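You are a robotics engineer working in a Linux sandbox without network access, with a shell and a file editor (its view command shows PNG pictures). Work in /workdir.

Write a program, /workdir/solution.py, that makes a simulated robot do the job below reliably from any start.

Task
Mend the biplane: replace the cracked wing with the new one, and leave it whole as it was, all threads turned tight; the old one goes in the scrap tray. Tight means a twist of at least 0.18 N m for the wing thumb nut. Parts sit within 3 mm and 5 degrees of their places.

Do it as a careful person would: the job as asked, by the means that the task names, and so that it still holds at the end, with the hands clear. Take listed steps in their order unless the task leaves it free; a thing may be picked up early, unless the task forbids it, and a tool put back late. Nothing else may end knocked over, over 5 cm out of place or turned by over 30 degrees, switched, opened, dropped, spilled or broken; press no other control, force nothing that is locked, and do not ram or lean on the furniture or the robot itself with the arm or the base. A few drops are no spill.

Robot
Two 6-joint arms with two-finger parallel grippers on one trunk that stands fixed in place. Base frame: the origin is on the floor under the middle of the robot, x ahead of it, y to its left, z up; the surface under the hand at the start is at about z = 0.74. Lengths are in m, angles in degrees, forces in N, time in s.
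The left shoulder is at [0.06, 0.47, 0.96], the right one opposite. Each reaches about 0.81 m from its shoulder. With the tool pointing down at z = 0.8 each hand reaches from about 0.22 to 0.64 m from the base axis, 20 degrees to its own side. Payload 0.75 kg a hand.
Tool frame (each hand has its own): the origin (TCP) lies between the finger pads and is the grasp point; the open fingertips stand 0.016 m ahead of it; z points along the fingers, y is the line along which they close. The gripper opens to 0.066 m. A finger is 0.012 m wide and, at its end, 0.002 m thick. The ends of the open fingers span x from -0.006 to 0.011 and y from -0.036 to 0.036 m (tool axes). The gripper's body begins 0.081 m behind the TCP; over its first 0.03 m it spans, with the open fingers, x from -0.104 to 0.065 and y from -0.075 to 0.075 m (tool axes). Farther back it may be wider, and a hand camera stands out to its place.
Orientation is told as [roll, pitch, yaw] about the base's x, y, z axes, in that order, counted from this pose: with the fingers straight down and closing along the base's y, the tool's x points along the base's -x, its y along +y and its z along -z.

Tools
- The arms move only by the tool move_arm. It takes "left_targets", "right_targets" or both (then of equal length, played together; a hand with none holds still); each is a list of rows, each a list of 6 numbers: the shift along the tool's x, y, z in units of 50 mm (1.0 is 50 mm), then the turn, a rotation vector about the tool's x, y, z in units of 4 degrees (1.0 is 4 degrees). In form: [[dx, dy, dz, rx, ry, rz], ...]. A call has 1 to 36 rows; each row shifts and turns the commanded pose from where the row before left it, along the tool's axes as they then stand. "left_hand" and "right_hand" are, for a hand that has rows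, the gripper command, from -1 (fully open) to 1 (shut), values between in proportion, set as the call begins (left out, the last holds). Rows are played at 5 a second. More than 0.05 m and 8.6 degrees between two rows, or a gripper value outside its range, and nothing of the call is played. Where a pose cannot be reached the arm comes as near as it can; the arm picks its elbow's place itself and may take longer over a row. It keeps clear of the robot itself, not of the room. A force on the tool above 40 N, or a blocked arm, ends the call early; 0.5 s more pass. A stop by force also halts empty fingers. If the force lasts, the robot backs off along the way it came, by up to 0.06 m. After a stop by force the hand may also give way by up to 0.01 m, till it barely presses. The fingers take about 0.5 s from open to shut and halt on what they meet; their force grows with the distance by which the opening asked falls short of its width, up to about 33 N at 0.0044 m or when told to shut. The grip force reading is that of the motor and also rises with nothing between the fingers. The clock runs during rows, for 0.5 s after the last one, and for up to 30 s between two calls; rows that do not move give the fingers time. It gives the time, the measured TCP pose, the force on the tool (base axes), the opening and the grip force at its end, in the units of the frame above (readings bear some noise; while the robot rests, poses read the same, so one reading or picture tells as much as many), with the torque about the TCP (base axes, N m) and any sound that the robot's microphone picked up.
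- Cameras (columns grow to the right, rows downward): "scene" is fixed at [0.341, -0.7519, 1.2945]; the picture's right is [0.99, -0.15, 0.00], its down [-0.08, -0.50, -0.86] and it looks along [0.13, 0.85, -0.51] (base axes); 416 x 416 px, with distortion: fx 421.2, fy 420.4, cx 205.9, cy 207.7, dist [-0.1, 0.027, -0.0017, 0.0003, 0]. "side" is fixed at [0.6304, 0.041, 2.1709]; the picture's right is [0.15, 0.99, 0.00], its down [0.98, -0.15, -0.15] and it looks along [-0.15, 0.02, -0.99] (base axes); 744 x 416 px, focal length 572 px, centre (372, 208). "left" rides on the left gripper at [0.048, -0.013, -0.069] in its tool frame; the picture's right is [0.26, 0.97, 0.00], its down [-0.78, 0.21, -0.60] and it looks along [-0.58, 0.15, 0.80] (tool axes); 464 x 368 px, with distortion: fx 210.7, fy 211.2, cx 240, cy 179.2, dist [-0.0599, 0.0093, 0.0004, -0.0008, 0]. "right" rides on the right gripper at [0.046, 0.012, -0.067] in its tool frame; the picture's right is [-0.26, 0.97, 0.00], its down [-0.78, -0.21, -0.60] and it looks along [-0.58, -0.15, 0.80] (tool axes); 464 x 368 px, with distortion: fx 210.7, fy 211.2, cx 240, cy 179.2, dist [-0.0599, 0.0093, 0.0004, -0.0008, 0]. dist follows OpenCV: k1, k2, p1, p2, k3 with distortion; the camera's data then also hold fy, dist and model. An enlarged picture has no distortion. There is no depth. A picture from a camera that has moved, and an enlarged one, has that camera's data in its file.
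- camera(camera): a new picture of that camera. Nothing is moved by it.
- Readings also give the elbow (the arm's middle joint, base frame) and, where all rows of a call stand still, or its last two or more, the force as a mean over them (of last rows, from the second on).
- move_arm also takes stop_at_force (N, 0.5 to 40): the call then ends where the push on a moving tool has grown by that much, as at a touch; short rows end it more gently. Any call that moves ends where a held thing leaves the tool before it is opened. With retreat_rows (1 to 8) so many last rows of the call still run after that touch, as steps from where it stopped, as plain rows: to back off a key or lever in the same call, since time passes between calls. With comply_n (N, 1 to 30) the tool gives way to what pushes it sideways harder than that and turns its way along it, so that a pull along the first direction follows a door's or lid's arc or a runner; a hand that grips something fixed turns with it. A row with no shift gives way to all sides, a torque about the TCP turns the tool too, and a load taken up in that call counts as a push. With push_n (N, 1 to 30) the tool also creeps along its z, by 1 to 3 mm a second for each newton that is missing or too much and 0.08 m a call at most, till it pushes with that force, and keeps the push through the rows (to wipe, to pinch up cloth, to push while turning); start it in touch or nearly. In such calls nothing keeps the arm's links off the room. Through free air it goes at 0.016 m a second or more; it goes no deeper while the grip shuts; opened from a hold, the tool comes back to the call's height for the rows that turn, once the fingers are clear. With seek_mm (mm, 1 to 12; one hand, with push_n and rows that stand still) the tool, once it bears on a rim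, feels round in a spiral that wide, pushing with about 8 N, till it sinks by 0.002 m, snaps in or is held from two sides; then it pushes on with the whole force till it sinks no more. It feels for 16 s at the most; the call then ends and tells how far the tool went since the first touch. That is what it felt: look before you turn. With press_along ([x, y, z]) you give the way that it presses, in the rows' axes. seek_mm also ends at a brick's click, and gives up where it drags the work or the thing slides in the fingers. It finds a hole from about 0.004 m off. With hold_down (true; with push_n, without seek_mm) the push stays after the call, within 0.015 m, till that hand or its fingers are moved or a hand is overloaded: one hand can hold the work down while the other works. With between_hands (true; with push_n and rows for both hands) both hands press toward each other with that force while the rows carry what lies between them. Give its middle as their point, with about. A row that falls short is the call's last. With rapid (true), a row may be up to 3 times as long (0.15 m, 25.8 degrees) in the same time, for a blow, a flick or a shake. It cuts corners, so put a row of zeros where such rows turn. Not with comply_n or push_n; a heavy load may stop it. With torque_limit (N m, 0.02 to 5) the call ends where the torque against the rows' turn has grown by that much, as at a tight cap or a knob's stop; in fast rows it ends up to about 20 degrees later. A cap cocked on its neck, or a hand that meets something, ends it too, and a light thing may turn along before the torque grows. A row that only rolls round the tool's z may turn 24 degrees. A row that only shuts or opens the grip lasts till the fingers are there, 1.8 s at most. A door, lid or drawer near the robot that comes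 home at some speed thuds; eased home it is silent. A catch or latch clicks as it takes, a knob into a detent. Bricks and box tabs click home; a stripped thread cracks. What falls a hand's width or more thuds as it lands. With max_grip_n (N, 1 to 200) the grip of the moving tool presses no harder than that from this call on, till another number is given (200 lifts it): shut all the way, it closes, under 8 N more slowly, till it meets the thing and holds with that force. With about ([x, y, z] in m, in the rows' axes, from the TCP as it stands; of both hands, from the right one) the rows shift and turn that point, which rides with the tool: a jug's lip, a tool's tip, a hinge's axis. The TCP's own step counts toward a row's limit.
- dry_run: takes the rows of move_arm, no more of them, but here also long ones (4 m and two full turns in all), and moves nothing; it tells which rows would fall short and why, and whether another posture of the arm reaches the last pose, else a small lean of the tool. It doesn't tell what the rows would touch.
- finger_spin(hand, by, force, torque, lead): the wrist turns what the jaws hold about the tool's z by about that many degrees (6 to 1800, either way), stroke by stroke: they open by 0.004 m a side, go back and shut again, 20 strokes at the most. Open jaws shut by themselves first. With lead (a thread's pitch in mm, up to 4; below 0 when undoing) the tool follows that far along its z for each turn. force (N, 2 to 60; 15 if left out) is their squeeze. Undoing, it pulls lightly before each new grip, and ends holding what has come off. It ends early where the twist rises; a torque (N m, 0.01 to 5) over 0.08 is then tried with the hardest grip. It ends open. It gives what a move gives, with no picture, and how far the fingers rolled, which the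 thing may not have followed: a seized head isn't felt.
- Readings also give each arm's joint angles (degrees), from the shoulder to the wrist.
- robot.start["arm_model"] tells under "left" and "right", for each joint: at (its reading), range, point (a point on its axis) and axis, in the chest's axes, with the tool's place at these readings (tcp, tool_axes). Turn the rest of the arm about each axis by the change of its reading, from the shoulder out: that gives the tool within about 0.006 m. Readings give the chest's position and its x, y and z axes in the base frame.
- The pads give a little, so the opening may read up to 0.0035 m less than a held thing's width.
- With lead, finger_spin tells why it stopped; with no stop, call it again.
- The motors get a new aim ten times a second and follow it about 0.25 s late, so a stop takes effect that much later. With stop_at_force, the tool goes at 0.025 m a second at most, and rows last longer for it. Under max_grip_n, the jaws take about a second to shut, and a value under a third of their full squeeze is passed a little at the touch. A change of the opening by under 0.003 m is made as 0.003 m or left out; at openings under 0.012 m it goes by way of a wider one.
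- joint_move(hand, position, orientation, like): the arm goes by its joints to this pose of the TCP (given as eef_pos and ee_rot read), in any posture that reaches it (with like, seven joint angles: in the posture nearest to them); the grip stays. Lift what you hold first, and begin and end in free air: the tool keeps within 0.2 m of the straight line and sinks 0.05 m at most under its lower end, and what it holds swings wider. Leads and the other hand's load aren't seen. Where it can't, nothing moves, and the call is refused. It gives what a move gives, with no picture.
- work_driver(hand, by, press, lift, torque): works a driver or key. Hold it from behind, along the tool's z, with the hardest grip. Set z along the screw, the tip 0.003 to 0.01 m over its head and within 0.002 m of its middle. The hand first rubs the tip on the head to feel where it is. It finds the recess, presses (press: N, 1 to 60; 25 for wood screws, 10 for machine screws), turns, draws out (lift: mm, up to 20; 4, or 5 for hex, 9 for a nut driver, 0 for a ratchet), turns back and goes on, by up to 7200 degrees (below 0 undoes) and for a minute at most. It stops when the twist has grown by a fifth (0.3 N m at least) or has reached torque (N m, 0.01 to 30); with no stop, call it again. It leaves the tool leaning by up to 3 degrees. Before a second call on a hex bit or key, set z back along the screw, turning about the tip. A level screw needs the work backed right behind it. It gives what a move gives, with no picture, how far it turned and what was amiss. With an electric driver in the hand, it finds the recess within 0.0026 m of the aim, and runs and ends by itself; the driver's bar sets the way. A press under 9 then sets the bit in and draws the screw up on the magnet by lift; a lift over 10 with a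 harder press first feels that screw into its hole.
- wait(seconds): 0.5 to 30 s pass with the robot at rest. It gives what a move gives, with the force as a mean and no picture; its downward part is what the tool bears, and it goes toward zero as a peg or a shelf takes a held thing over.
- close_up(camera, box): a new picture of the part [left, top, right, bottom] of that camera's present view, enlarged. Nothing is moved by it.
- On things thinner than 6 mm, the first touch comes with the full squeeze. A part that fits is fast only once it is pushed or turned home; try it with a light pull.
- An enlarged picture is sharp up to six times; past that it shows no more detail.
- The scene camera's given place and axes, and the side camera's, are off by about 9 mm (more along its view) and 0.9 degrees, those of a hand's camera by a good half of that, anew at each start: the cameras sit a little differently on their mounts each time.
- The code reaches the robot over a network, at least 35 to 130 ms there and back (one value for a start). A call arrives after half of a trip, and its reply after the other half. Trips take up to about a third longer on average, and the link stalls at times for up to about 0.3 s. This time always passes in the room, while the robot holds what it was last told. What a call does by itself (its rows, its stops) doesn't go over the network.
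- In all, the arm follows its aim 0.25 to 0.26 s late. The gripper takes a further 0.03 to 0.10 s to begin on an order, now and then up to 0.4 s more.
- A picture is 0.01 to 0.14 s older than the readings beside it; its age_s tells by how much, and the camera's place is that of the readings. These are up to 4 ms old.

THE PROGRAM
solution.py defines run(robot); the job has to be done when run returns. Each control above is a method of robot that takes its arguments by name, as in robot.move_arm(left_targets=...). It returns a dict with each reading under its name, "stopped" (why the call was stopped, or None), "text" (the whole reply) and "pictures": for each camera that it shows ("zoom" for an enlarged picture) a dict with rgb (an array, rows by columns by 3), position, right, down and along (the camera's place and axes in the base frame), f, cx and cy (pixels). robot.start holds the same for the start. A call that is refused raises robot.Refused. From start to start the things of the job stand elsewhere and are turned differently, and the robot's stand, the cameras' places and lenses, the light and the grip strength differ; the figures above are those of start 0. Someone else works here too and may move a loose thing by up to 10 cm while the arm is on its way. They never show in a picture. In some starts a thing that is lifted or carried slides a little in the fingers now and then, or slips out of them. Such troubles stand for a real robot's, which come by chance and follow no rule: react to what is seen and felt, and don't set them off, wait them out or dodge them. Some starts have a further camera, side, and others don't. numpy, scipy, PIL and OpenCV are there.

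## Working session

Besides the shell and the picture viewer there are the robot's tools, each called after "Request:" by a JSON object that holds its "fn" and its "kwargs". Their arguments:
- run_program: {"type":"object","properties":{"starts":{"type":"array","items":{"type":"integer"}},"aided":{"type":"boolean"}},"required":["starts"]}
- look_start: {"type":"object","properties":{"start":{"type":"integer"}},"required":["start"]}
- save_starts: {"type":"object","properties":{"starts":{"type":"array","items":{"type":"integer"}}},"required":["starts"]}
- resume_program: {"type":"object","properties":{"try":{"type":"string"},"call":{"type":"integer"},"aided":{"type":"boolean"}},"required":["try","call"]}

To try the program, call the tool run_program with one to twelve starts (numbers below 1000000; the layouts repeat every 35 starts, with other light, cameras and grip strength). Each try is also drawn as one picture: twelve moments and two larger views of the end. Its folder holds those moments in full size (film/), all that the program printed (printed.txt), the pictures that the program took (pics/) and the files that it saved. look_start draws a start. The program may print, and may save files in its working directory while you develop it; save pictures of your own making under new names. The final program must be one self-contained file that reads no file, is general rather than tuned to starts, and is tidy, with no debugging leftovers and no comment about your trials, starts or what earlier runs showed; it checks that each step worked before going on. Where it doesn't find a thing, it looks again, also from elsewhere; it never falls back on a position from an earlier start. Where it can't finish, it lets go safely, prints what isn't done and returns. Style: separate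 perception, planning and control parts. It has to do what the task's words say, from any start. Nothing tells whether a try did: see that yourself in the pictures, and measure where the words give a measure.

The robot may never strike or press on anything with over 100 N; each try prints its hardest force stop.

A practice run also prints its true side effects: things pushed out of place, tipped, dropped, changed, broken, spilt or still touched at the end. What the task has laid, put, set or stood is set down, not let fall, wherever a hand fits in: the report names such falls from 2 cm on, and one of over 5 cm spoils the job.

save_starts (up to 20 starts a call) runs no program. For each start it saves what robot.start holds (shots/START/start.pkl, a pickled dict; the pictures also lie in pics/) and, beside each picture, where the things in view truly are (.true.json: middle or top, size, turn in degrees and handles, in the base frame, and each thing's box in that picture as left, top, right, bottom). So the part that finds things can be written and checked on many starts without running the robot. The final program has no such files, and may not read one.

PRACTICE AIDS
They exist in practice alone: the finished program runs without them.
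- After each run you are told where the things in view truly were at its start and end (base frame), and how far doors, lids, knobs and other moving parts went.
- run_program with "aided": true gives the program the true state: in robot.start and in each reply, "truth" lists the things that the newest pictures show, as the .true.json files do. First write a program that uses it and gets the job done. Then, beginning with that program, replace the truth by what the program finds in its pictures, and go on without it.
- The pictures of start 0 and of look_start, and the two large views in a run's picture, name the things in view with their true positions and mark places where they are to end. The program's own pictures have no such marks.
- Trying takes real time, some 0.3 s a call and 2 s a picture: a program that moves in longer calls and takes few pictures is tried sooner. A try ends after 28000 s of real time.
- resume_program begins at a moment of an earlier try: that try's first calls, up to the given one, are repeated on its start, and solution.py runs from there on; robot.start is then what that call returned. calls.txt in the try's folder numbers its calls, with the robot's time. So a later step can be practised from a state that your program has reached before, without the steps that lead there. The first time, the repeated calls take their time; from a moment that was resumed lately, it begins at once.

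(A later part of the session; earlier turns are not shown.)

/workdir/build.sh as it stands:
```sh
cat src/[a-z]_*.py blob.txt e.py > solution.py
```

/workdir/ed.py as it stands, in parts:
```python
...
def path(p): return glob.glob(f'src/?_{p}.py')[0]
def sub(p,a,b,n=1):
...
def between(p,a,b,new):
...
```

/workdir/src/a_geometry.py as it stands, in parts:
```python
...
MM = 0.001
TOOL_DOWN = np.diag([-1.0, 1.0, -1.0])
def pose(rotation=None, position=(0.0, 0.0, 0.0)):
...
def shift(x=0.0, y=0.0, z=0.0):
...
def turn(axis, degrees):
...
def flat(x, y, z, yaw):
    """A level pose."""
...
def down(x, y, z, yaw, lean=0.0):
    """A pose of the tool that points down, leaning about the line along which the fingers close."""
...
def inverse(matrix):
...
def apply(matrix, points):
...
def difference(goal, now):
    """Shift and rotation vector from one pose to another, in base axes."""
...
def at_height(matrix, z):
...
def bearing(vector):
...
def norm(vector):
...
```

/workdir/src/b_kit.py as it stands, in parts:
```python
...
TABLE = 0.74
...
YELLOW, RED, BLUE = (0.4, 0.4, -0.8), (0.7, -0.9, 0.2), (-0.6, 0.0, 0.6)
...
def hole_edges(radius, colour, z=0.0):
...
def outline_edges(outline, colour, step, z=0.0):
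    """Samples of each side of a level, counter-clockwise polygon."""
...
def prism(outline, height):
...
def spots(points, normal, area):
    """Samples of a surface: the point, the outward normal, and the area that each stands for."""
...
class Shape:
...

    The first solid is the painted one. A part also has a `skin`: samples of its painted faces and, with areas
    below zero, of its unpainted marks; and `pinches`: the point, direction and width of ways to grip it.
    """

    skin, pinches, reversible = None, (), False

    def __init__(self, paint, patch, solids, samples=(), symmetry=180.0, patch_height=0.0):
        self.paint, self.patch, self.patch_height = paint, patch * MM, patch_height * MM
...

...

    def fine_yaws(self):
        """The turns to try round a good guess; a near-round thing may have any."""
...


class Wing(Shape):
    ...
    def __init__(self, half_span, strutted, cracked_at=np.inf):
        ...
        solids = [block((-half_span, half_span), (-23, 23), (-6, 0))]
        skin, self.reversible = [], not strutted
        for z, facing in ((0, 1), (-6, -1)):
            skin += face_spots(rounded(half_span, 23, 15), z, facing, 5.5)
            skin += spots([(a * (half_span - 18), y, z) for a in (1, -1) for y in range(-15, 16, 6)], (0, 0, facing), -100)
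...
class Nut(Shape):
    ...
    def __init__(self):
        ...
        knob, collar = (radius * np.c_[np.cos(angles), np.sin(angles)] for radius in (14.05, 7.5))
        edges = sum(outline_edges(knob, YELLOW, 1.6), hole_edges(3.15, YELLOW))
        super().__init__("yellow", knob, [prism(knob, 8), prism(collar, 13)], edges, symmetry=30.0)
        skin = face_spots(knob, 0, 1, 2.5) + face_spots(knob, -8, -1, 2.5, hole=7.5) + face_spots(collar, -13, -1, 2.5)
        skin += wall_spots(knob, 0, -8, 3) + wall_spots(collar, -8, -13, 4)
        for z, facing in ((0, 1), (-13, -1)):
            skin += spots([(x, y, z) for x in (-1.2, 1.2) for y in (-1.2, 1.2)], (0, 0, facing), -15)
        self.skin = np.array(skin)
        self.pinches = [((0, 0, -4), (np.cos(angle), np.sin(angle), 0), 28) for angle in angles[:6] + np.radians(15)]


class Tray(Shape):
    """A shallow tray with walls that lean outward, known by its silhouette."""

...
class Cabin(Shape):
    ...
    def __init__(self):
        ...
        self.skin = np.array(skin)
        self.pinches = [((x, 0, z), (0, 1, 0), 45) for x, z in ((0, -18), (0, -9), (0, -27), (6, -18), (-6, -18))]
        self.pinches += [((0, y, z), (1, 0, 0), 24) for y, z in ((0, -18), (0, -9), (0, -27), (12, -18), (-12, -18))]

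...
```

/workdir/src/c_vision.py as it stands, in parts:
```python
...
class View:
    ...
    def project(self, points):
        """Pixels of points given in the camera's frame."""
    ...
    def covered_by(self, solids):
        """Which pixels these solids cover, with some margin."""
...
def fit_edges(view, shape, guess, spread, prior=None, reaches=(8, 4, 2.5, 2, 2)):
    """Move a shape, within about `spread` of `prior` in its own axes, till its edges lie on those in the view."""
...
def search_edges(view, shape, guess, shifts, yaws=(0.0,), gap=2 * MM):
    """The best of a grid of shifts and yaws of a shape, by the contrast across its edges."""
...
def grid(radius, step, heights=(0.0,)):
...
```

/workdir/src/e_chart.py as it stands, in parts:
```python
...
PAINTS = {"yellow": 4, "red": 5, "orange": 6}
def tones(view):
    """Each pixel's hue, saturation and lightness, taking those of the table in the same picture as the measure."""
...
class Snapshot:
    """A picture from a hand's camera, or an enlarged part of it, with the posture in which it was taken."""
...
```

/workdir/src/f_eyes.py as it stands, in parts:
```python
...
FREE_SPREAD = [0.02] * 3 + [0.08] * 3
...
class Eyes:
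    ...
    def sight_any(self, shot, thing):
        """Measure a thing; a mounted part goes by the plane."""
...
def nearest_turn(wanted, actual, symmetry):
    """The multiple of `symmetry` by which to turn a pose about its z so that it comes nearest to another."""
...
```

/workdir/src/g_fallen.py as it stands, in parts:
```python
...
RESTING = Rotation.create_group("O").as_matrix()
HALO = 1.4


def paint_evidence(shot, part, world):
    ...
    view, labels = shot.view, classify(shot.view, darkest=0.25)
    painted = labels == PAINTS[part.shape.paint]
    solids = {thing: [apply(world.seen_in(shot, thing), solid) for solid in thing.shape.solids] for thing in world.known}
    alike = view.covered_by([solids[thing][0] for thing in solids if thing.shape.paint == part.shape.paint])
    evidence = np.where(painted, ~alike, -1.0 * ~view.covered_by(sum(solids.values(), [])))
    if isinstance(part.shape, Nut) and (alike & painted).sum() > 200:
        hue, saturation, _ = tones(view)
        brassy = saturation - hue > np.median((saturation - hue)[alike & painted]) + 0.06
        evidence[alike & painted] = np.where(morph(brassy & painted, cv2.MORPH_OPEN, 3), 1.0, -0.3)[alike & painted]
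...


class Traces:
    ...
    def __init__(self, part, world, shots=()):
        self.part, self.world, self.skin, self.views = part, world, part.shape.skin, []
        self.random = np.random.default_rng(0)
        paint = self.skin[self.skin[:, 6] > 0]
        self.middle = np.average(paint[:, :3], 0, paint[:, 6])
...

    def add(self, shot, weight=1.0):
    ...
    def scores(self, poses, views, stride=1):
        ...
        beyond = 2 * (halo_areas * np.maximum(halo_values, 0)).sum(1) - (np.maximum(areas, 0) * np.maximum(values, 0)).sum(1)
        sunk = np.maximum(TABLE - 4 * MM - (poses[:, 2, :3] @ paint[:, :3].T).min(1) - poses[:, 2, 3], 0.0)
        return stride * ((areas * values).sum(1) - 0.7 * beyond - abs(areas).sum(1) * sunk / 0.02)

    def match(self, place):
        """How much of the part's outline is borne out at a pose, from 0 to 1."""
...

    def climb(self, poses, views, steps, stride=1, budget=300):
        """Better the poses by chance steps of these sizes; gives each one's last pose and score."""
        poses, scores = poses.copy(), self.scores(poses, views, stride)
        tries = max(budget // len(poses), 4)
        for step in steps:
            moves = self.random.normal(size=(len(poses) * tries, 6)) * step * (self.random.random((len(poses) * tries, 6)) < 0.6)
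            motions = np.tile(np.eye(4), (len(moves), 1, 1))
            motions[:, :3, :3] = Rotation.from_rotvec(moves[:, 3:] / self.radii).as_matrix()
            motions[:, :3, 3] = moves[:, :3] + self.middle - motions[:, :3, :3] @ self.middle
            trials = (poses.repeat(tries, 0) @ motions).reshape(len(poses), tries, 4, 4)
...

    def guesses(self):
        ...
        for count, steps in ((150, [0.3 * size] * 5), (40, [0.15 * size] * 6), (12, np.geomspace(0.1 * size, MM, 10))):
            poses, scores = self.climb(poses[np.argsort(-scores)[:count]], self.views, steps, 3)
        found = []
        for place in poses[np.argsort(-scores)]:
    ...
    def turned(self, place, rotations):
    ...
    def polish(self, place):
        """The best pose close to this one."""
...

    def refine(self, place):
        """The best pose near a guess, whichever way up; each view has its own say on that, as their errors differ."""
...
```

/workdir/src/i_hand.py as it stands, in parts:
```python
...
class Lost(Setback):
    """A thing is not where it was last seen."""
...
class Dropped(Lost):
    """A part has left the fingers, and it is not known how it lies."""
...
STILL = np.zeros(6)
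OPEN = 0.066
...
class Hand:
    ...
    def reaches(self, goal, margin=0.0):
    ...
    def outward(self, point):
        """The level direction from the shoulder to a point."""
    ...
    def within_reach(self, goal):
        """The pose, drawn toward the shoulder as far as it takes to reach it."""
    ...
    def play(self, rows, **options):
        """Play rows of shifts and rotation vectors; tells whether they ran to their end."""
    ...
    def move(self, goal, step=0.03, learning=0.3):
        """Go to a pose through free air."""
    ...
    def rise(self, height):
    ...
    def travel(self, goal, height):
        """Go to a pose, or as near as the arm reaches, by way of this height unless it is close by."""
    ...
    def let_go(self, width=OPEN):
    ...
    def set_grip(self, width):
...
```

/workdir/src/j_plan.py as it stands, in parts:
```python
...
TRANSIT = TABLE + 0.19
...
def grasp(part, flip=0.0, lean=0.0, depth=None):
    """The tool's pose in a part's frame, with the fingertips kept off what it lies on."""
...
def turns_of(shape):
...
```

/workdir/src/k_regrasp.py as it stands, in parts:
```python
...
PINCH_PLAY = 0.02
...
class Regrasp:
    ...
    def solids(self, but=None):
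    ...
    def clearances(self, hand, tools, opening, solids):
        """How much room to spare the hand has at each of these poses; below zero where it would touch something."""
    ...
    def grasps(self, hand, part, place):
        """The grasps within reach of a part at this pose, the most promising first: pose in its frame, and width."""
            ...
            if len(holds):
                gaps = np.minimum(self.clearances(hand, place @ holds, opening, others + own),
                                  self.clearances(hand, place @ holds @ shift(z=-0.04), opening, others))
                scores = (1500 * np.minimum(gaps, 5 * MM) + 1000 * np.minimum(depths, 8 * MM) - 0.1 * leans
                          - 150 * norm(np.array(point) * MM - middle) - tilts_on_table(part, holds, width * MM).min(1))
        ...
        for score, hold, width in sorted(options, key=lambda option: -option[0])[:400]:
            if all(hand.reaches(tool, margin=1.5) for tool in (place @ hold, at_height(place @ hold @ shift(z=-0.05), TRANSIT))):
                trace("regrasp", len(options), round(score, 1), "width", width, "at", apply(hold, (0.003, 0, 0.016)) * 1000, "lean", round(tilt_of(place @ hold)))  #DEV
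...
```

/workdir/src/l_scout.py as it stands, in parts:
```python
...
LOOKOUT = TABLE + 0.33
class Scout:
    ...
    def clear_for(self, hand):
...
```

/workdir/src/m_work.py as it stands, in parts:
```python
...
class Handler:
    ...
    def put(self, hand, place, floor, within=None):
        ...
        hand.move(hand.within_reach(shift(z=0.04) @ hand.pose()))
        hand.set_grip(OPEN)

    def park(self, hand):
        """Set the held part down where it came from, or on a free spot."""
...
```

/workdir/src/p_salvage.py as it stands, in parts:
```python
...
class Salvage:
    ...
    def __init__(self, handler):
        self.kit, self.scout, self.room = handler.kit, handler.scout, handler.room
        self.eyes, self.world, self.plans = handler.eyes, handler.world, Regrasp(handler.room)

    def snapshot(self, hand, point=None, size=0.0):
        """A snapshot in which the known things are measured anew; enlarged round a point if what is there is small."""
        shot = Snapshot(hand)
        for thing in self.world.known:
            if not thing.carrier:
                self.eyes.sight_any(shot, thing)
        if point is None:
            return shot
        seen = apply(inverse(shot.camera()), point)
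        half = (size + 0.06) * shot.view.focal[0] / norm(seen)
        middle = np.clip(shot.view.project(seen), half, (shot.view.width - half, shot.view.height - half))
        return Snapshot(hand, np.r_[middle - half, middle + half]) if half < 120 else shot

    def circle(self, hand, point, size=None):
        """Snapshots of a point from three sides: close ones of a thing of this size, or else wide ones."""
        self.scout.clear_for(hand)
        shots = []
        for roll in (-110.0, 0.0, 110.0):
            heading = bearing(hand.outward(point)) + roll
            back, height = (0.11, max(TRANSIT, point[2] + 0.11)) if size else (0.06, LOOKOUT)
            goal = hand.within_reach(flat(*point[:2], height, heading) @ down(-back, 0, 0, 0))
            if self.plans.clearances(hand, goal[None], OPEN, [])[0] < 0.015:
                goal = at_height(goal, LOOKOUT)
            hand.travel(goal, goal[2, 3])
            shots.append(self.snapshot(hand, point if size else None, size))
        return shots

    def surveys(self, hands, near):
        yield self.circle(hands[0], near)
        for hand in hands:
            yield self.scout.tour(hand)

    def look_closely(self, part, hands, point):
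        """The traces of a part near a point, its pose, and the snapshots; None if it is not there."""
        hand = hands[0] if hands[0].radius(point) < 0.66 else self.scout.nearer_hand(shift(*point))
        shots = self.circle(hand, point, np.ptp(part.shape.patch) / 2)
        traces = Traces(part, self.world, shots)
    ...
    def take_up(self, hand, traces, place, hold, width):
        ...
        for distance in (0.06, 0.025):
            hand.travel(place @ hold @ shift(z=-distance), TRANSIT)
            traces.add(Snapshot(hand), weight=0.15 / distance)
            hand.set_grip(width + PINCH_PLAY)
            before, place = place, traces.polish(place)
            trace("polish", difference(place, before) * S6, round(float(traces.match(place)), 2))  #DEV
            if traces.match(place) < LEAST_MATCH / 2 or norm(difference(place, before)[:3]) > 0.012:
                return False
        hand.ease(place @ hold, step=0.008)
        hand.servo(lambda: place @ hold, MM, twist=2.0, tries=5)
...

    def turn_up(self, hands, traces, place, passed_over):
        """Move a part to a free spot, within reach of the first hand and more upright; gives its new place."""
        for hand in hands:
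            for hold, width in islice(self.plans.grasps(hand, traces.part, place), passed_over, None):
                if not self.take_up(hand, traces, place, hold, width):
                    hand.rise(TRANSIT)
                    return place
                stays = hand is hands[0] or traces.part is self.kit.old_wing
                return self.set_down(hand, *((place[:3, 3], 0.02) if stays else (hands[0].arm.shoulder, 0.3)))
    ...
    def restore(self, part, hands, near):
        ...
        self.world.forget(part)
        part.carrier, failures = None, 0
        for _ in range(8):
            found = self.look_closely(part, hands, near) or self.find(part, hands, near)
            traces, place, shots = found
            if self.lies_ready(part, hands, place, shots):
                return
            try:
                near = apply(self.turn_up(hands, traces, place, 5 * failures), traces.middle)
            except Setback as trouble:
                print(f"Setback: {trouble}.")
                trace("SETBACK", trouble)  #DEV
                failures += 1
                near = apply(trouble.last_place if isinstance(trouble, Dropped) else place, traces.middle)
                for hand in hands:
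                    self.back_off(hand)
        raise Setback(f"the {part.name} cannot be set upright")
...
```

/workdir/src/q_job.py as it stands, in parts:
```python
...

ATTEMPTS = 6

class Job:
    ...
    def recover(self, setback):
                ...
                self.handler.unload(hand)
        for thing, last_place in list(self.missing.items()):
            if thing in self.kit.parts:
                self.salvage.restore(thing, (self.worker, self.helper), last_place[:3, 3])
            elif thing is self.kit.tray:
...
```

View /workdir/tmp/a.png

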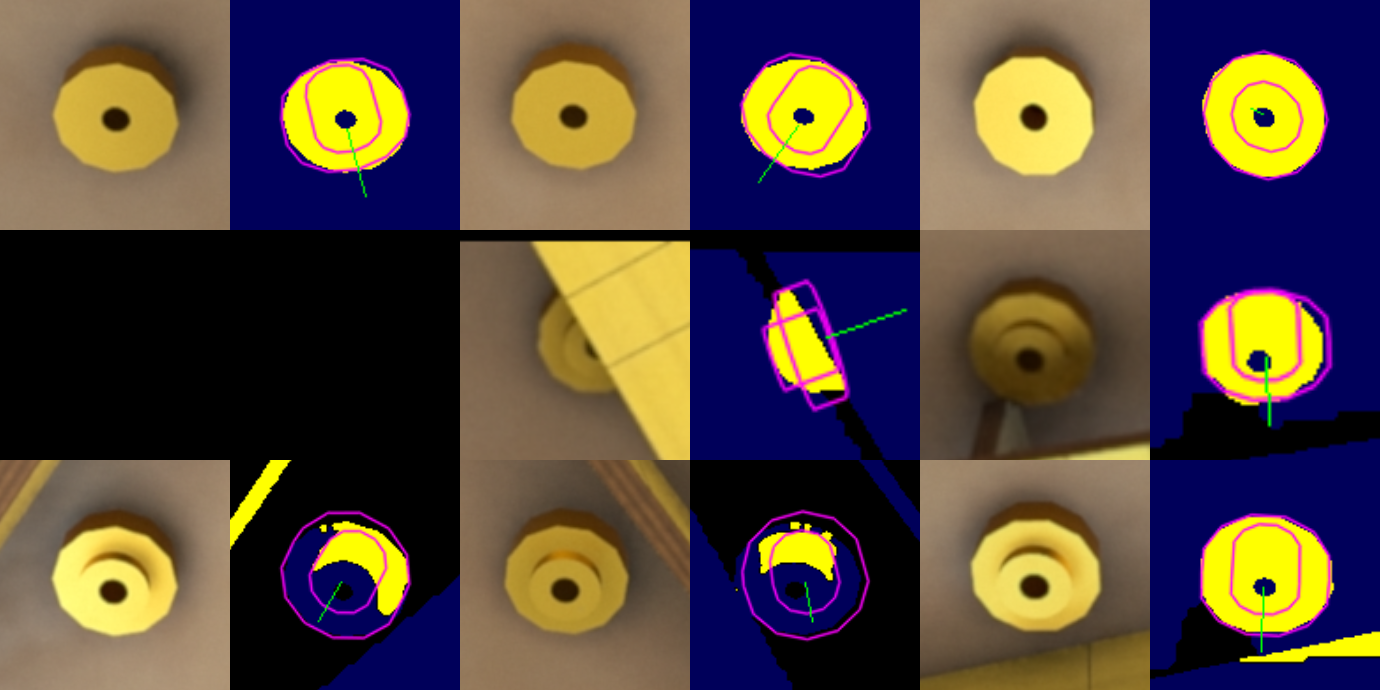

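```bash
cd /workdir && cp -r src old/src_ctx6 && cat ed.py && cat > tmp/e1.py <<'E'
import sys; sys.path.insert(0,'.')
from ed import *
# kit: resting directions, nut edges from below
sub('kit','''    The first solid is the painted one. A part also has a `skin`: samples of its painted faces and, with areas
    below zero, of its unpainted marks; and `pinches`: the point, direction and width of ways to grip it.
    """

    skin, pinches, reversible = None, (), False
''','''    The first solid is the painted one. A part also has a `skin`: samples of its painted faces and, with areas
    below zero, of its unpainted marks; `pinches`: the point, direction and width of ways to grip it; and `rests`:
    its directions that may point up when it lies on a level surface.
    """

    skin, pinches, rests, reversible = None, (), (), False
''')
sub('kit','''        skin, self.reversible = [], not strutted
''','''        skin, self.reversible = [], not strutted
        self.rests = [(0, 0, 1), (0, 0, -1), (0, 36, 8)] if strutted else [(0, 0, 1), (0, 1, 0)]
''')
sub('kit','''        edges = sum(outline_edges(knob, YELLOW, 1.6), hole_edges(3.15, YELLOW))
        super().__init__("yellow", knob, [prism(knob, 8), prism(collar, 13)], edges, symmetry=30.0)
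''','''        edges = sum(outline_edges(knob, YELLOW, 1.6), hole_edges(3.15, YELLOW))
        super().__init__("yellow", knob, [prism(knob, 8), prism(collar, 13)], edges, symmetry=30.0)
        self.from_below = np.array(sum(outline_edges(knob, YELLOW, 1.6, -8), hole_edges(3.15, YELLOW, -13)))
        self.rests = [(0, 0, 1), (0, 0, -1), (*knob[0] + knob[1], 0)]
''')
sub('kit','''for angle in angles[:6] + np.radians(15)]
''','''for angle in angles[:6] + np.radians(15)]

    def edges(self, eye):
        return self.samples if eye[2] > 0 else self.from_below
''')
sub('kit','''        self.pinches = [((x, 0, z), (0, 1, 0), 45)''','''        self.rests = [(0, 0, 1), (0, 0, -1), (1, 0, 0), (0, 1, 0)]
        self.pinches = [((x, 0, z), (0, 1, 0), 45)''')
# evidence
sub('fallen','''    painted = labels == PAINTS[part.shape.paint]
''','''    painted, is_brass = labels == PAINTS[part.shape.paint], isinstance(part.shape, Nut)
    hue, saturation, light = tones(view)
    shaded = is_brass & (saturation > 0.25) & (hue > -0.03) & (light > 0.35)
''')
sub('fallen','''    evidence = np.where(painted, ~alike, -1.0 * ~view.covered_by(sum(solids.values(), [])))
    if isinstance(part.shape, Nut) and (alike & painted).sum() > 200:
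        hue, saturation, _ = tones(view)
''','''    evidence = np.where(painted, ~alike, np.where(shaded, 0.45, -1.0) * ~view.covered_by(sum(solids.values(), [])))
    if is_brass and (alike & painted).sum() > 200:
''')
sub('fallen','''        self.random = np.random.default_rng(0)
''','''        self.random, self.corners = np.random.default_rng(0), np.vstack(part.shape.solids)
        self.rests = np.array([Rotation.align_vectors([(0, 0, 1)], [up])[0].as_matrix() for up in part.shape.rests])
''')
sub('fallen','''        sunk = np.maximum(TABLE - 4 * MM - (poses[:, 2, :3] @ paint[:, :3].T).min(1) - poses[:, 2, 3], 0.0)
        return stride * ((areas * values).sum(1) - 0.7 * beyond - abs(areas).sum(1) * sunk / 0.02)
''','''        gaps = self.gaps(poses)
        oddness = np.clip((abs(gaps) - 3 * MM) / 0.02, 0.0, np.where(gaps > 0, 0.04, np.inf))
        return stride * ((areas * values).sum(1) - 0.7 * beyond - abs(areas).sum(1) * oddness)

    def gaps(self, poses):
        """How far the part is above the table at each pose."""
        return (poses[:, 2, :3] @ self.corners.T).min(1) + poses[:, 2, 3] - TABLE

    def at_rest(self, poses):
        """Whether the part is tilted as on a level surface at each pose."""
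        return (poses[:, 2, :3] @ self.rests[:, 2].T).max(1) > 1 - 1e-9
''')
sub('fallen','''    def climb(self, poses, views, steps, stride=1, budget=300):
        """Better the poses by chance steps of these sizes; gives each one's last pose and score."""
        poses, scores = poses.copy(), self.scores(poses, views, stride)
        tries = max(budget // len(poses), 4)
''','''    def climb(self, poses, views, steps, stride=1, budget=300, keep_rest=True):
        """Better the poses by chance steps of these sizes; gives each one's last pose and score."""
        poses, scores = poses.copy(), self.scores(poses, views, stride)
        tries = max(budget // len(poses), 4)
        ups, level = poses[:, 2, :3].repeat(tries, 0), self.at_rest(poses).repeat(tries) & keep_rest
''')
sub('fallen','''            motions[:, :3, :3] = Rotation.from_rotvec(moves[:, 3:] / self.radii).as_matrix()
''','''            turns = np.where(level[:, None], ups * moves[:, 5:] / (abs(ups) @ self.radii)[:, None], moves[:, 3:] / self.radii)
            motions[:, :3, :3] = Rotation.from_rotvec(turns).as_matrix()
''')
sub('fallen','''self.views, steps, 3)
        found''','''self.views, steps, 3, keep_rest=False)
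        found''')
between('fallen','''    def refine(self, place):''',None,'''    def laid_down(self, place, rest):
        """The best pose near a guess at which the part rests this way up: on the table, or at the guess's height."""
        poses = np.array([turn("z", yaw) @ pose(rest) @ shift(*-self.middle) for yaw in range(0, 360, 10)] * 2)
        poses[:, :3, 3] += apply(place, self.middle)
        poses[::2, 2, 3] -= self.gaps(poses[::2])
        size = self.radii.max()
        poses, scores = self.climb(poses, self.views, [0.15 * size] * 3, 3)
        poses, scores = self.climb(poses[np.argsort(-scores)[:6]], self.views, np.geomspace(0.15 * size, MM, 8), 2, 150)
        return self.polish(poses[np.argmax(scores)])

    def edge_share(self, place):
        """The share of the part's edges that show where this pose has them, give or take each view's error."""
        shares = []
        for view, camera, _, _ in self.views:
            view.screens = []
            guess = search_edges(view, self.part.shape, inverse(camera) @ place, grid(4 * MM, MM), self.part.shape.fine_yaws(), MM)
            shares.append(fit_edges(view, self.part.shape, guess, FREE_SPREAD, reaches=(6, 4, 2.5, 2, 2)).share)
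        return np.mean(shares)

    def refine(self, place):
        """The best pose near a guess, whichever way up; each view has its own say on that, as their errors differ."""
        steps = np.geomspace(0.2 * self.radii.max(), MM, 10)
        poses, scores = self.climb(self.turned(place, RESTING), self.views, steps, 3, keep_rest=False)
        leaning = [self.polish(option) for option in self.turned(self.polish(poses[np.argmax(scores)]), [np.eye(3), TOOL_DOWN])]
        poses = np.array([self.laid_down(leaning[0], rest) for rest in self.rests] + leaning)
        votes = sum(self.climb(poses, [view], [0.7 * MM] * 4, budget=120)[1] for view in self.views)
        votes = votes / abs(votes).max() + REST_BONUS * self.at_rest(poses)
        if isinstance(self.part.shape, Nut):
            faces = [self.edge_share(option) for option in poses[:2]]
            votes[:2] += 0.5 * (faces - np.mean(faces))
            trace("faces", np.array(faces))  #DEV
        trace("refine", self.part.name, votes, self.gaps(poses) * 1000, [round(float(self.match(p)), 2) for p in poses])  #DEV
        best = poses[np.argmax(votes)]
        return self.turned(best, [TOOL_DOWN])[0] if self.part.shape.reversible and best[2, 2] < -1e-6 else best


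''')
sub('fallen','''HALO = 1.4
''','''HALO, REST_BONUS = 1.4, 0.08
''')
sub('fallen','''        poses = np.array([turn("z", yaw) @ pose(rest) @ shift(*-self.middle) for yaw in range(0, 360, 10)] * 2)
''','''        poses = np.array([turn("z", yaw) @ pose(rest) @ shift(*-self.middle) for yaw in np.arange(0, 360, 10).repeat(2)])
''')
E
python3 tmp/e1.py && python3 lint.py && python3 tmp/f1.py 038:222:nut 038:247:nut 038:271:nut 038:289:nut
```

```text
import glob
def path(p): return glob.glob(f'src/?_{p}.py')[0]
def sub(p,a,b,n=1):
    p=path(p);s=open(p).read()
    assert a in s,(p,a)
    open(p,'w').write(s.replace(a,b) if n==0 else s.replace(a,b,n))
def between(p,a,b,new):
    p=path(p);s=open(p).read();i=s.index(a);j=s.index(b,i) if b else len(s)
    open(p,'w').write(s[:i]+new+s[j:])
undefined {}
unused ['persistent_id', 'persistent_load', 'run', 'sys', 'time', 'truth']
faces [0.88  0.579]
refine thumb nut [1.145 0.938 0.662 0.97  1.   ] [-2.618  2.563 -2.998  2.097 -2.937] [1.07, 0.98, 0.81, 0.99, 1.1]
038* 222 [517. 653. 744.] z [0. 0. 1.] yaw -64 match 1.07 truth [[0.523, 0.65, 0.746], 131.0, 0] t 4.7
faces [0.257 0.423]
refine thumb nut [0.897 1.104 0.835 1.    0.874] [-2.927  0.273  0.669 -2.951  0.576] [0.6, 0.65, 0.7, 0.8, 0.76]
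038* 247 [411. 536. 747.] z [ 0. -0. -1.] yaw -86 match 0.65 truth [[0.418, 0.531, 0.746], 150.0, 180] t 4.6
faces [0.588 0.724]
refine thumb nut [1.009 1.061 0.775 0.931 1.   ] [-2.822 -3.044 -2.946 -2.684 -2.88 ] [0.64, 0.61, 0.51, 0.6, 0.64]
038* 271 [410. 539. 743.] z [ 0.  0. -1.] yaw 1 match 0.61 truth [[0.418, 0.531, 0.746], 150.0, 180] t 4.8
faces [0.577 0.73 ]
refine thumb nut [1.003 1.066 0.811 0.967 1.   ] [-0.668  1.343 -2.977  1.186 -1.757] [0.67, 0.64, 0.54, 0.63, 0.68]
038* 289 [412. 538. 748.] z [-0. -0. -1.] yaw -137 match 0.64 truth [[0.418, 0.531, 0.746], 150.0, 180] t 4.9
```

```bash
cd /workdir && cat > tmp/e2.py <<'E'
import sys; sys.path.insert(0,'.')
from ed import *
sub('salvage','''    def snapshot(self, hand, point=None, size=0.0):
        """A snapshot in which the known things are measured anew; enlarged round a point if what is there is small."""
        shot = Snapshot(hand)
        for thing in self.world.known:
            if not thing.carrier:
                self.eyes.sight_any(shot, thing)
        if point is None:
            return shot
        seen = apply(inverse(shot.camera()), point)
        half = (size + 0.06) * shot.view.focal[0] / norm(seen)
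        middle = np.clip(shot.view.project(seen), half, (shot.view.width - half, shot.view.height - half))
        return Snapshot(hand, np.r_[middle - half, middle + half]) if half < 120 else shot
''','''    def loose_parts(self):
        return [thing for thing in self.world.known if thing in self.kit.parts and not thing.carrier]

    @staticmethod
    def enlarged(shot, point, size):
        """The view of a snapshot round a point, enlarged if what is there is small."""
        seen = apply(inverse(shot.camera()), point)
        half = (size + 0.06) * shot.view.focal[0] / norm(seen)
        middle = np.clip(shot.view.project(seen), half, (shot.view.width - half, shot.view.height - half))
        return Snapshot(shot.hand, np.r_[middle - half, middle + half]) if half < 120 else shot
''')
between('salvage','''    def circle(self''','''    def surveys(''','''    def circle(self, hand, point, size=None):
        """Snapshots of a point from three sides: close ones of a thing of this size, or else wide ones.

        The known things are measured anew in them, and a part close by that shows in none has been knocked.
        """
        self.scout.clear_for(hand)
        shots, sighted = [], []
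        for roll in (-110.0, 0.0, 110.0):
            heading = bearing(hand.outward(point)) + roll
            back, height = (0.11, max(TRANSIT, point[2] + 0.11)) if size else (0.06, LOOKOUT)
            goal = hand.within_reach(flat(*point[:2], height, heading) @ down(-back, 0, 0, 0))
            if self.plans.clearances(hand, goal[None], OPEN, [])[0] < 0.015:
                goal = at_height(goal, LOOKOUT)
            hand.travel(goal, goal[2, 3])
            shot = Snapshot(hand)
            sighted += [thing for thing in self.world.known if not thing.carrier and self.eyes.sight_any(shot, thing)]
            shots.append(self.enlarged(shot, point, size) if size else shot)
        for part in self.loose_parts():
            if part not in sighted and norm(self.world.place(part)[:2, 3] - point[:2]) < 0.13:
                raise Lost(part, self.world.place(part))
        return shots

''')
sub('salvage','''            hand.travel(place @ hold @ shift(z=-distance), TRANSIT)
            traces.add(Snapshot(hand), weight=0.15 / distance)
            hand.set_grip(width + PINCH_PLAY)
            before, place = place, traces.polish(place)
            trace("polish", difference(place, before) * S6, round(float(traces.match(place)), 2))  #DEV
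            if traces.match(place) < LEAST_MATCH / 2 or norm(difference(place, before)[:3]) > 0.012:
                return False
''','''            hand.move(place @ hold @ shift(z=-distance))
            traces.add(Snapshot(hand), weight=0.15 / distance)
            hand.set_grip(width + PINCH_PLAY)
            before, place = place, traces.polish(place)
            place = traces.on_floor(place) @ turn("z", nearest_turn(before, place, traces.part.shape.symmetry))
            gap = self.plans.clearances(hand, (place @ hold)[None], width + PINCH_PLAY, self.plans.solids())[0]
            trace("polish", difference(place, before) * S6, round(float(traces.match(place)), 2), "gap", round(gap * 1000, 1))  #DEV
            if traces.match(place) < LEAST_MATCH / 2 or norm(difference(place, before)[:3]) > 0.012 or gap < -3 * MM:
                return False
''')
sub('salvage','''        hand.set_grip(OPEN)
        for distance in (0.06, 0.025):
''','''        hand.travel(at_height(place @ hold @ shift(z=-0.06), TRANSIT), TRANSIT)
        for distance in (0.06, 0.025):
''')
sub('salvage','''                if not self.take_up(hand, traces, place, hold, width):
                    hand.rise(TRANSIT)
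                    return place
''','''                if not self.take_up(hand, traces, place, hold, width):
                    self.back_off(hand)
                    return place
''')
sub('salvage','''    def turn_up(self''','''    def make_room(self, hand, traces, place):
        """Move a loose part away that is close to one that rests on the table; tells whether there was one."""
        part = traces.part
        if not traces.at_rest(place[None])[0] or traces.gaps(place[None])[0] > 4 * MM:
            return False
        own, skin = [apply(place, solid) for solid in part.shape.solids], apply(place, part.shape.skin[:, :3])
        for other in self.loose_parts():
            there = self.world.place(other)
            tools = np.array([there @ grasp(other, flip) for flip in turns_of(other.shape)])
            distance = np.linalg.norm(skin[:, None, :2] - apply(there, other.shape.skin[::3, :3])[:, :2], axis=-1).min()
            if distance < 0.03 and hand.reaches(tools[0]) and self.plans.clearances(hand, shift(z=2 * MM) @ tools, OPEN, own).min() > 0:
                self.room.spots[part] = place
                self.handler.pick(hand, other)
                self.handler.taken_from[other] = None
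                self.handler.park(hand)
                del self.room.spots[part]
                return True
        return False

    def turn_up(self''')
sub('salvage','''        self.kit, self.scout, self.room = handler.kit, handler.scout, handler.room
''','''        self.handler, self.kit, self.scout, self.room = handler, handler.kit, handler.scout, handler.room
''')
sub('salvage','''        part.carrier, failures = None, 0
        for _ in range(8):
            found = self.look_closely(part, hands, near) or self.find(part, hands, near)
            traces, place, shots = found
            if self.lies_ready(part, hands, place, shots):
                return
            try:
''','''        part.carrier, failures = None, 0
        near = np.r_[near[:2], min(near[2], TABLE + 0.06)]
        for _ in range(8):
            traces, place, shots = self.look_closely(part, hands, near) or self.find(part, hands, near)
            near = apply(place, traces.middle)
            if self.lies_ready(part, hands, place, shots):
                return
            if self.make_room(hands[0], traces, place):
                continue
            try:
''')
sub('salvage','''                near = apply(trouble.last_place if isinstance(trouble, Dropped) else place, traces.middle)
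                for hand in hands:
''','''                if isinstance(trouble, Dropped):
                    near[:2] = trouble.last_place[:2, 3]
                for hand in hands:
''')
sub('salvage','''self.turn_up(hands, traces, place, 5 * failures)''','''self.turn_up(hands, traces, place, failures)''')
sub('salvage','''    def turn_up(self, hands, traces, place, passed_over):
        """Move a part to a free spot, within reach of the first hand and more upright; gives its new place."""
        for hand in hands:
            for hold, width in islice(self.plans.grasps(hand, traces.part, place), passed_over, None):
                if not self.take_up(hand, traces, place, hold, width):
                    self.back_off(hand)
                    return place
''','''    def turn_up(self, hands, traces, place, failures):
        """Move a part to a free spot, within reach of the first hand and more upright; gives its new place."""
        for hand in hands:
            for hold, width in list(islice(self.plans.grasps(hand, traces.part, place), 1 + 4 * failures))[-1:]:
                if not self.take_up(hand, traces, place, hold, width):
                    self.back_off(hand)
                    return place
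''')
sub('fallen','''    def at_rest(self, poses):''','''    def on_floor(self, place):
        """The pose, set exactly on the table if it is about there."""
        gap = self.gaps(place[None])[0]
        return shift(z=-gap) @ place if gap < 3 * MM else place

    def at_rest(self, poses):''')
sub('fallen','''        best = poses[np.argmax(votes)]
        return self.turned''','''        best = self.on_floor(poses[np.argmax(votes)])
        return self.turned''')
sub('regrasp','''                gaps = np.minimum(self.clearances(hand, place @ holds, opening, others + own),
                                  self.clearances(hand, place @ holds @ shift(z=-0.04), opening, others))
''','''                gaps = np.min([self.clearances(hand, place @ holds, opening, others + own),
                               self.clearances(hand, place @ holds @ shift(z=-0.025), opening, others),
                               self.clearances(hand, place @ holds @ shift(z=-0.06), OPEN, others)], 0)
''')
sub('regrasp','''at_height(place @ hold @ shift(z=-0.05), TRANSIT)''','''at_height(place @ hold @ shift(z=-0.06), TRANSIT)''')
sub('job','''        for thing, last_place in list(self.missing.items()):
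            if thing in self.kit.parts:
''','''        for thing in sorted(self.missing, key=lambda thing: (thing in self.kit.parts, -thing.shape.patch.max())):
            last_place = self.missing[thing]
            if thing in self.kit.parts:
''')
sub('job','ATTEMPTS = 6','ATTEMPTS = 8')
E
python3 tmp/e2.py && python3 lint.py && cat > e_drop.py <<'E'
def drop(job,part,rng,where=None):
    """Practice only: let a part fall from a tilted hand, and see whether the program gets it back."""
    h=job.worker
    job.attempt(lambda: job.handler.pick(h,part))
    P=job.world.place(job.kit.plane)
    for _ in range(50):
        near=rng.random()<NEAR[0] if where is None else where
        xy=P[:2,3]+rng.normal(size=2)*.03 if near else np.array([rng.uniform(.33,.5),rng.uniform(.25,.5)])
        goal=down(*xy,TRANSIT+rng.uniform(-.02,.03),bearing(h.outward(np.r_[xy,0]))+rng.uniform(-90,90),rng.uniform(-60,50)*TUMBLE[0])@turn('x',rng.uniform(-50,50)*TUMBLE[0])
        low=apply(goal@h.load_pose,np.vstack(part.shape.solids))[:,2].min()
        goal=shift(z=max(0.875-low,0))@goal
        if h.reaches(goal,3): break
    h.travel(goal,TRANSIT)
    last=h.pose()@h.load_pose
    h.let_go();h.play([STILL]*5)
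    trace('##### DROP',part.name,'near',near,last[:3,3]*1000)
    todo=[Dropped(part,last)]
    save(job,f'd{len(LOG)+BASE[0]}',99)
    def step():
        if todo: raise todo.pop()
    try: job.attempt(step)
    except Setback as e: trace('##### FAILED',e);return False
    Snapshot(h);tt(NAMES.get(part.name,part.name))
    return True
NEAR=[0.3];TUMBLE=[1.0]
E
cat > mkexp.sh <<'E'
# sh mkexp.sh SEED 'part:near,part:near,...' [tumble]
cp e_drop.py e.py
cat >> e.py <<EE
def experiment(job):
    rng=np.random.default_rng($1);TUMBLE[0]=${3:-1.0}
    for item in "$2".split(','):
        if not drop(job,getattr(job.kit,item.split(':')[0]),rng,item.split(':')[1]=='1'): break
EE
sh build.sh
E
cat > key.sh <<'E'
grep -E "#####|GUESS|FOUND|SETBACK|regrasp|polish|gripped|land|level\?|refine|faces|candidate|CUT|TEXT|Error|File|spot|=====$2" runs/$1*/out.txt | awk '!($2=="regrasp" && last=="regrasp"){print} {last=$2}' | cut -c1-190
E
sh mkexp.sh 1 nut:0,cabin:0,new_wing:0,upper_wing:0
```

```text
undefined {}
unused ['persistent_id', 'persistent_load', 'run', 'sys', 'time', 'truth']
```

Request:
{"fn": "resume_program", "kwargs": {"try": "035_start78", "call": 191, "aided": true}}

```text
start 78: the program ran to its end; ended at 357 s after 13 calls; force stops 0; side effects: none; picture: runs/039_start78/film.png
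truly, at the start (base frame, m): biplane fuselage middle [0.374, 0.123, 0.799], turned -160.0 degrees; new wing middle [0.477, 0.371, 0.757], turned -61.0 degrees; red cabin block middle [0.362, 0.155, 0.822], turned -160.0 degrees; upper wing middle [0.362, 0.155, 0.822], turned -160.0 degrees; wing thumb nut middle [0.362, 0.155, 0.852], turned -160.0 degrees; cracked wing middle [0.362, 0.155, 0.801], turned -160.0 degrees; scrap tray top [0.5, -0.15, 0.744], turned -90.0 degrees; wing rest middle [0.477, 0.371, 0.747], turned -61.0 degrees; scrap tray middle [0.5, -0.15, 0.751], turned -90.0 degrees; leaflet middle [0.688, 0.255, 0.873], turned -98.0 degrees
truly, at the end (base frame, m): biplane fuselage middle [0.376, 0.126, 0.799], turned -157.0 degrees; new wing middle [0.477, 0.371, 0.757], turned -61.0 degrees; red cabin block middle [0.37, 0.342, 0.758], turned 180.0 degrees; upper wing middle [0.363, 0.51, 0.764], turned -135.0 degrees; wing thumb nut middle [0.542, 0.584, 0.746], turned -104.0 degrees; cracked wing middle [0.502, -0.149, 0.747], turned -90.0 degrees; scrap tray top [0.5, -0.15, 0.744], turned -90.0 degrees; wing rest middle [0.477, 0.371, 0.747], turned -61.0 degrees; leaflet middle [0.688, 0.255, 0.873], turned -98.0 degrees
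EXC <run_path>.Dropped: the thumb nut slipped out of the fingers
```

```bash
cd /workdir && sh key.sh 039
```

```text
204 CUT stopped in row 5 (left hand): the held thing left the tool; the commanded pose is now the measured one
  File "solution.py", line 2704, in run
  File "solution.py", line 2737, in experiment
  File "solution.py", line 2721, in drop
  File "solution.py", line 1424, in travel
  File "solution.py", line 1418, in rise
  File "solution.py", line 1409, in move
  File "solution.py", line 1401, in glide
  File "solution.py", line 1351, in follow
  File "solution.py", line 1366, in play
```

```bash
cd /workdir && python3 - <<'E'
s=open('e_drop.py').read()
a=s.index("    job.attempt(lambda: job.handler.pick(h,part))");b=s.index("    last=h.pose()")
body=s[a:b].replace("job.attempt(lambda: job.handler.pick(h,part))","if h.load is not part: job.handler.pick(h,part)")
s=s[:a]+"    def carry():\n"+''.join('    '+l+'\n' for l in body.splitlines())+"    job.attempt(carry)\n"+s[b:]
s=s.replace("trace('##### DROP',part.name,'near',near,","trace('##### DROP',part.name,'near',where,")
open('e_drop.py','w').write(s)
E
sh mkexp.sh 1 nut:0,cabin:0,new_wing:0,upper_wing:0
```

```text
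(no output)
```

Request:
{"fn": "resume_program", "kwargs": {"try": "035_start78", "call": 191, "aided": true}}

```text
start 78: the program ran to its end; ended at 1109 s after 336 calls; force stops 0; side effects: plane upper on the floor; picture: runs/040_start78/film.png
truly, at the start (base frame, m): biplane fuselage middle [0.374, 0.123, 0.799], turned -160.0 degrees; new wing middle [0.477, 0.371, 0.757], turned -61.0 degrees; red cabin block middle [0.362, 0.155, 0.822], turned -160.0 degrees; upper wing middle [0.362, 0.155, 0.822], turned -160.0 degrees; wing thumb nut middle [0.362, 0.155, 0.852], turned -160.0 degrees; cracked wing middle [0.362, 0.155, 0.801], turned -160.0 degrees; scrap tray top [0.5, -0.15, 0.744], turned -90.0 degrees; wing rest middle [0.477, 0.371, 0.747], turned -61.0 degrees; scrap tray middle [0.5, -0.15, 0.751], turned -90.0 degrees; leaflet middle [0.688, 0.255, 0.873], turned -98.0 degrees
truly, at the end (base frame, m): biplane fuselage middle [0.376, 0.126, 0.799], turned -157.0 degrees; new wing middle [0.473, 0.369, 0.757], turned -56.0 degrees; red cabin block middle [0.37, 0.342, 0.758], turned 180.0 degrees; upper wing middle [0.512, 1.408, 0.024], turned -120.0 degrees; wing thumb nut middle [0.414, 0.54, 0.746], turned -179.0 degrees; cracked wing middle [0.502, -0.149, 0.747], turned -90.0 degrees; scrap tray top [0.5, -0.15, 0.744], turned -90.0 degrees; wing rest middle [0.477, 0.371, 0.747], turned -61.0 degrees
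Setback: the thumb nut slipped out of the fingers.
Setback: the upper wing is not where it was last seen.
Setback: the upper wing is nowhere to be seen.
Setback: the upper wing is nowhere to be seen.
Setback: the upper wing is nowhere to be seen.
Setback: the upper wing is nowhere to be seen.
Setback: the upper wing is nowhere to be seen.
Setback: the upper wing is nowhere to be seen.
```

```bash
cd /workdir && sh key.sh 040
```

```text
209 TEXT heard: thud
210 ##### DROP thumb nut near False [417.61 488.81 912.99]
210 SETBACK the thumb nut slipped out of the fingers [417.61 488.81 912.99]
220 faces [0.38 0.49]
220 refine thumb nut [0.98 1.1  1.03 1.   0.94] [-2.74 -1.02 -3.03 -3.16 -2.16] [0.6, 0.65, 0.76, 0.77, 0.74]
220 GUESS thumb nut centre [405. 544. 746.] yaw -162 tilt 180 match 0.61 truth [[0.414, 0.54, 0.746], -179.0, 180]
231 spot upper wing [516. 576. 788.] 105 0.031
240 SETBACK the upper wing is not where it was last seen [516.78 575.23 788.  ]
249 refine upper wing [ 0.23  1.08  0.27  0.95 -0.03] [ -2.89  -2.8   -0.6   -2.96 -18.91] [0.08, 0.68, 0.35, 0.68, -0.62]
249 GUESS upper wing centre [464. 565. 764.] yaw 101 tilt 180 match 0.62 truth [[0.469, 0.557, 0.764], -77.0, 180]
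249 regrasp 895 -67.8 width 0.006 at [-62.     6.13 -33.86] lean 50
254 polish [-0.31 -1.32  0.    0.   -0.    2.28] 0.28 gap 42.7
257 polish [-8.95 -2.07  0.   -0.    0.   -3.71] 0.26 gap 42.7
264 gripped 0.0049 [-0.08  0.73  1.34  0.17 -0.67 -0.16]
266 spot upper wing [507.05 629.42 814.48] 60 0.04
266 landing 64 lean 74
269 landed [-0.8  -0.11  2.63  0.17  0.39 -0.04] [-1.7, 0.4, -1.1]
281 refine upper wing [ 0.33  1.05  0.27  1.   -0.19] [ -2.11  -0.76   0.03   0.7  -25.06] [0.2, 0.8, 0.41, 0.82, -0.91]
281 GUESS upper wing centre [483. 641. 764.] yaw 16 tilt 180 match 0.79 truth [[0.488, 0.632, 0.764], -165.0, 180]
281 regrasp 1088 -67.8 width 0.006 at [-62.     6.13 -33.86] lean 50
285 polish [-2.74 -1.61  0.   -0.    0.   -0.33] 0.69 gap 42.7
288 polish [-0.34 -1.83  0.    0.   -0.    0.32] 0.58 gap 42.7
290 gripped 0.0053 [-0.63  0.65 -0.19  0.    0.17  0.14]
292 spot upper wing [522.78 702.1  813.84] 60 0.04
292 landing 63 lean 74
295 landed [-0.4  -0.24  2.21  0.33  0.07  0.12] [-1.4, 1.3, -1.1]
305 refine upper wing [0.21 1.06 0.45 1.   0.19] [ -2.66  -1.44  -2.82  -2.72 -15.71] [0.06, 0.86, 0.65, 0.86, -0.3]
305 GUESS upper wing centre [483. 725. 764.] yaw -155 tilt 180 match 0.84 truth [[0.493, 0.718, 0.764], -155.0, 180]
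305 regrasp 1104 -67.8 width 0.006 at [-62.     6.13 -33.86] lean 50
309 polish [ 0.29 -0.77  0.    0.   -0.    0.12] 0.77 gap 42.7
312 polish [ 0.63 -0.73  0.   -0.    0.    0.14] 0.66 gap 42.7
314 gripped 0.0053 [-0.02  0.44 -1.28 -0.11  0.38 -0.02]
316 spot upper wing [547.81 745.55 814.51] 15 0.04
316 landing 63 lean 74
319 landed [ 1.7  -0.1   5.14  0.33 -0.58 -0.09] [-1.0, -1.0, -0.6]
329 refine upper wing [-0.92 -0.34  0.83  0.83  0.74] [-3.09 -1.29 -2.74 -3.22 -3.12] [-0.43, -0.14, 0.77, 0.78, 0.7]
329 GUESS upper wing centre [517. 736. 759.] yaw 162 tilt 77 match 0.69 truth [[0.527, 0.734, 0.759], -19.0, 79]
329 regrasp 1122 -13.6 width 0.006 at [ 62.     2.07 -43.  ] lean 17
333 polish [-0.04 -0.05  0.   -0.   -0.   -0.02] 0.69 gap 42.7
336 polish [ 0.42 -0.59  0.   -0.   -0.   -0.1 ] 0.56 gap 42.7
338 gripped 0.0053 [-0.41 -0.05 -0.29  0.1  -0.08  0.25]
340 spot upper wing [550.44 726.94 798.58] 75 0.039
340 landing 11 lean 54
343 landed [ 1.68 -0.43  3.68  0.18 -0.35 -0.16] [-1.9, -0.9, -0.1]
345 TEXT heard: thud, thud
376 SETBACK the upper wing is nowhere to be seen [0. 0. 0.]
384 refine upper wing [-0.41  0.93  0.06  1.   -0.15] [-2.99  1.14  1.65  2.37 -4.79] [-0.13, 0.16, -0.02, 0.24, -0.56]
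384 GUESS upper wing centre [478. 367. 773.] yaw 123 tilt 176 match 0.19 truth [[0.512, 1.408, 0.024], -120.0, 180]
384 refine upper wing [-0.42  1.08  0.2  -0.13 -0.18] [70.53 -2.97 -1.88 47.95 60.66] [-0.11, 0.1, 0.06, -0.07, -0.09]
384 GUESS upper wing centre [485. 333. 764.] yaw 123 tilt 180 match 0.02 truth [[0.512, 1.408, 0.024], -120.0, 180]
406 SETBACK the upper wing is nowhere to be seen [0. 0. 0.]
414 refine upper wing [0.08 1.08 0.08 0.   0.  ] [ 0.    0.55 -2.32  2.08  2.08] [0.0, 0.0, 0.0, 0.0, 0.0]
414 GUESS upper wing centre [248. 479. 764.] yaw 138 tilt 180 match 0.0 truth [[0.512, 1.408, 0.024], -120.0, 180]
414 refine upper wing [-0.8  -0.92  0.08  0.    0.  ] [211.11 252.95   0.28 131.72 118.71] [-0.15, -0.17, 0.0, 0.0, 0.0]
414 GUESS upper wing centre [279. 609. 759.] yaw -35 tilt 77 match 0.0 truth [[0.512, 1.408, 0.024], -120.0, 180]
436 SETBACK the upper wing is nowhere to be seen [0. 0. 0.]
444 refine upper wing [-0.75 -0.92  0.47  0.1  -0.47] [ 0.46  0.55  1.88 -2.21  9.79] [-0.06, -0.06, 0.07, -0.02, -0.17]
444 GUESS upper wing centre [432. 311. 759.] yaw -99 tilt 77 match 0.05 truth [[0.512, 1.408, 0.024], -120.0, 180]
444 refine upper wing [0.71 1.06 0.47 1.   0.68] [-2.52  2.83  1.47  0.31  2.37] [0.03, 0.05, 0.04, 0.09, 0.07]
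444 GUESS upper wing centre [507. -81. 764.] yaw -88 tilt 180 match 0.04 truth [[0.512, 1.408, 0.024], -120.0, 180]
467 SETBACK the upper wing is nowhere to be seen [0. 0. 0.]
475 refine upper wing [-0.92  0.98 -0.01  0.11 -0.03] [68.56  1.84 -2.84  2.37  2.36] [-0.13, 0.04, -0.03, 0.03, -0.01]
475 GUESS upper wing centre [474. 366. 764.] yaw 124 tilt 180 match 0.03 truth [[0.512, 1.408, 0.024], -120.0, 180]
475 refine upper wing [-0.33 -0.92  0.19  0.03  0.04] [ 0.62 71.63 -2.47 -1.48 -2.36] [-0.06, -0.16, 0.05, 0.01, 0.01]
475 GUESS upper wing centre [437. 296. 759.] yaw -97 tilt 77 match 0.02 truth [[0.512, 1.408, 0.024], -120.0, 180]
497 SETBACK the upper wing is nowhere to be seen [0. 0. 0.]
505 refine upper wing [-0.37  1.03  0.17  1.    0.17] [ 2.67 -0.3  -2.54 -0.97 -2.86] [-0.16, 0.21, 0.1, 0.4, -0.02]
505 GUESS upper wing centre [462. 391. 764.] yaw -55 tilt 180 match 0.2 truth [[0.512, 1.408, 0.024], -120.0, 180]
505 refine upper wing [-0.43 -0.92  0.39  0.29 -0.07] [ 2.66 95.8  -2.83 28.57 29.12] [-0.06, -0.11, 0.08, 0.09, -0.02]
505 GUESS upper wing centre [445. 353. 759.] yaw -98 tilt 77 match 0.04 truth [[0.512, 1.408, 0.024], -120.0, 180]
527 SETBACK the upper wing is nowhere to be seen [0. 0. 0.]
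527 ##### FAILED the upper wing is nowhere to be seen
```

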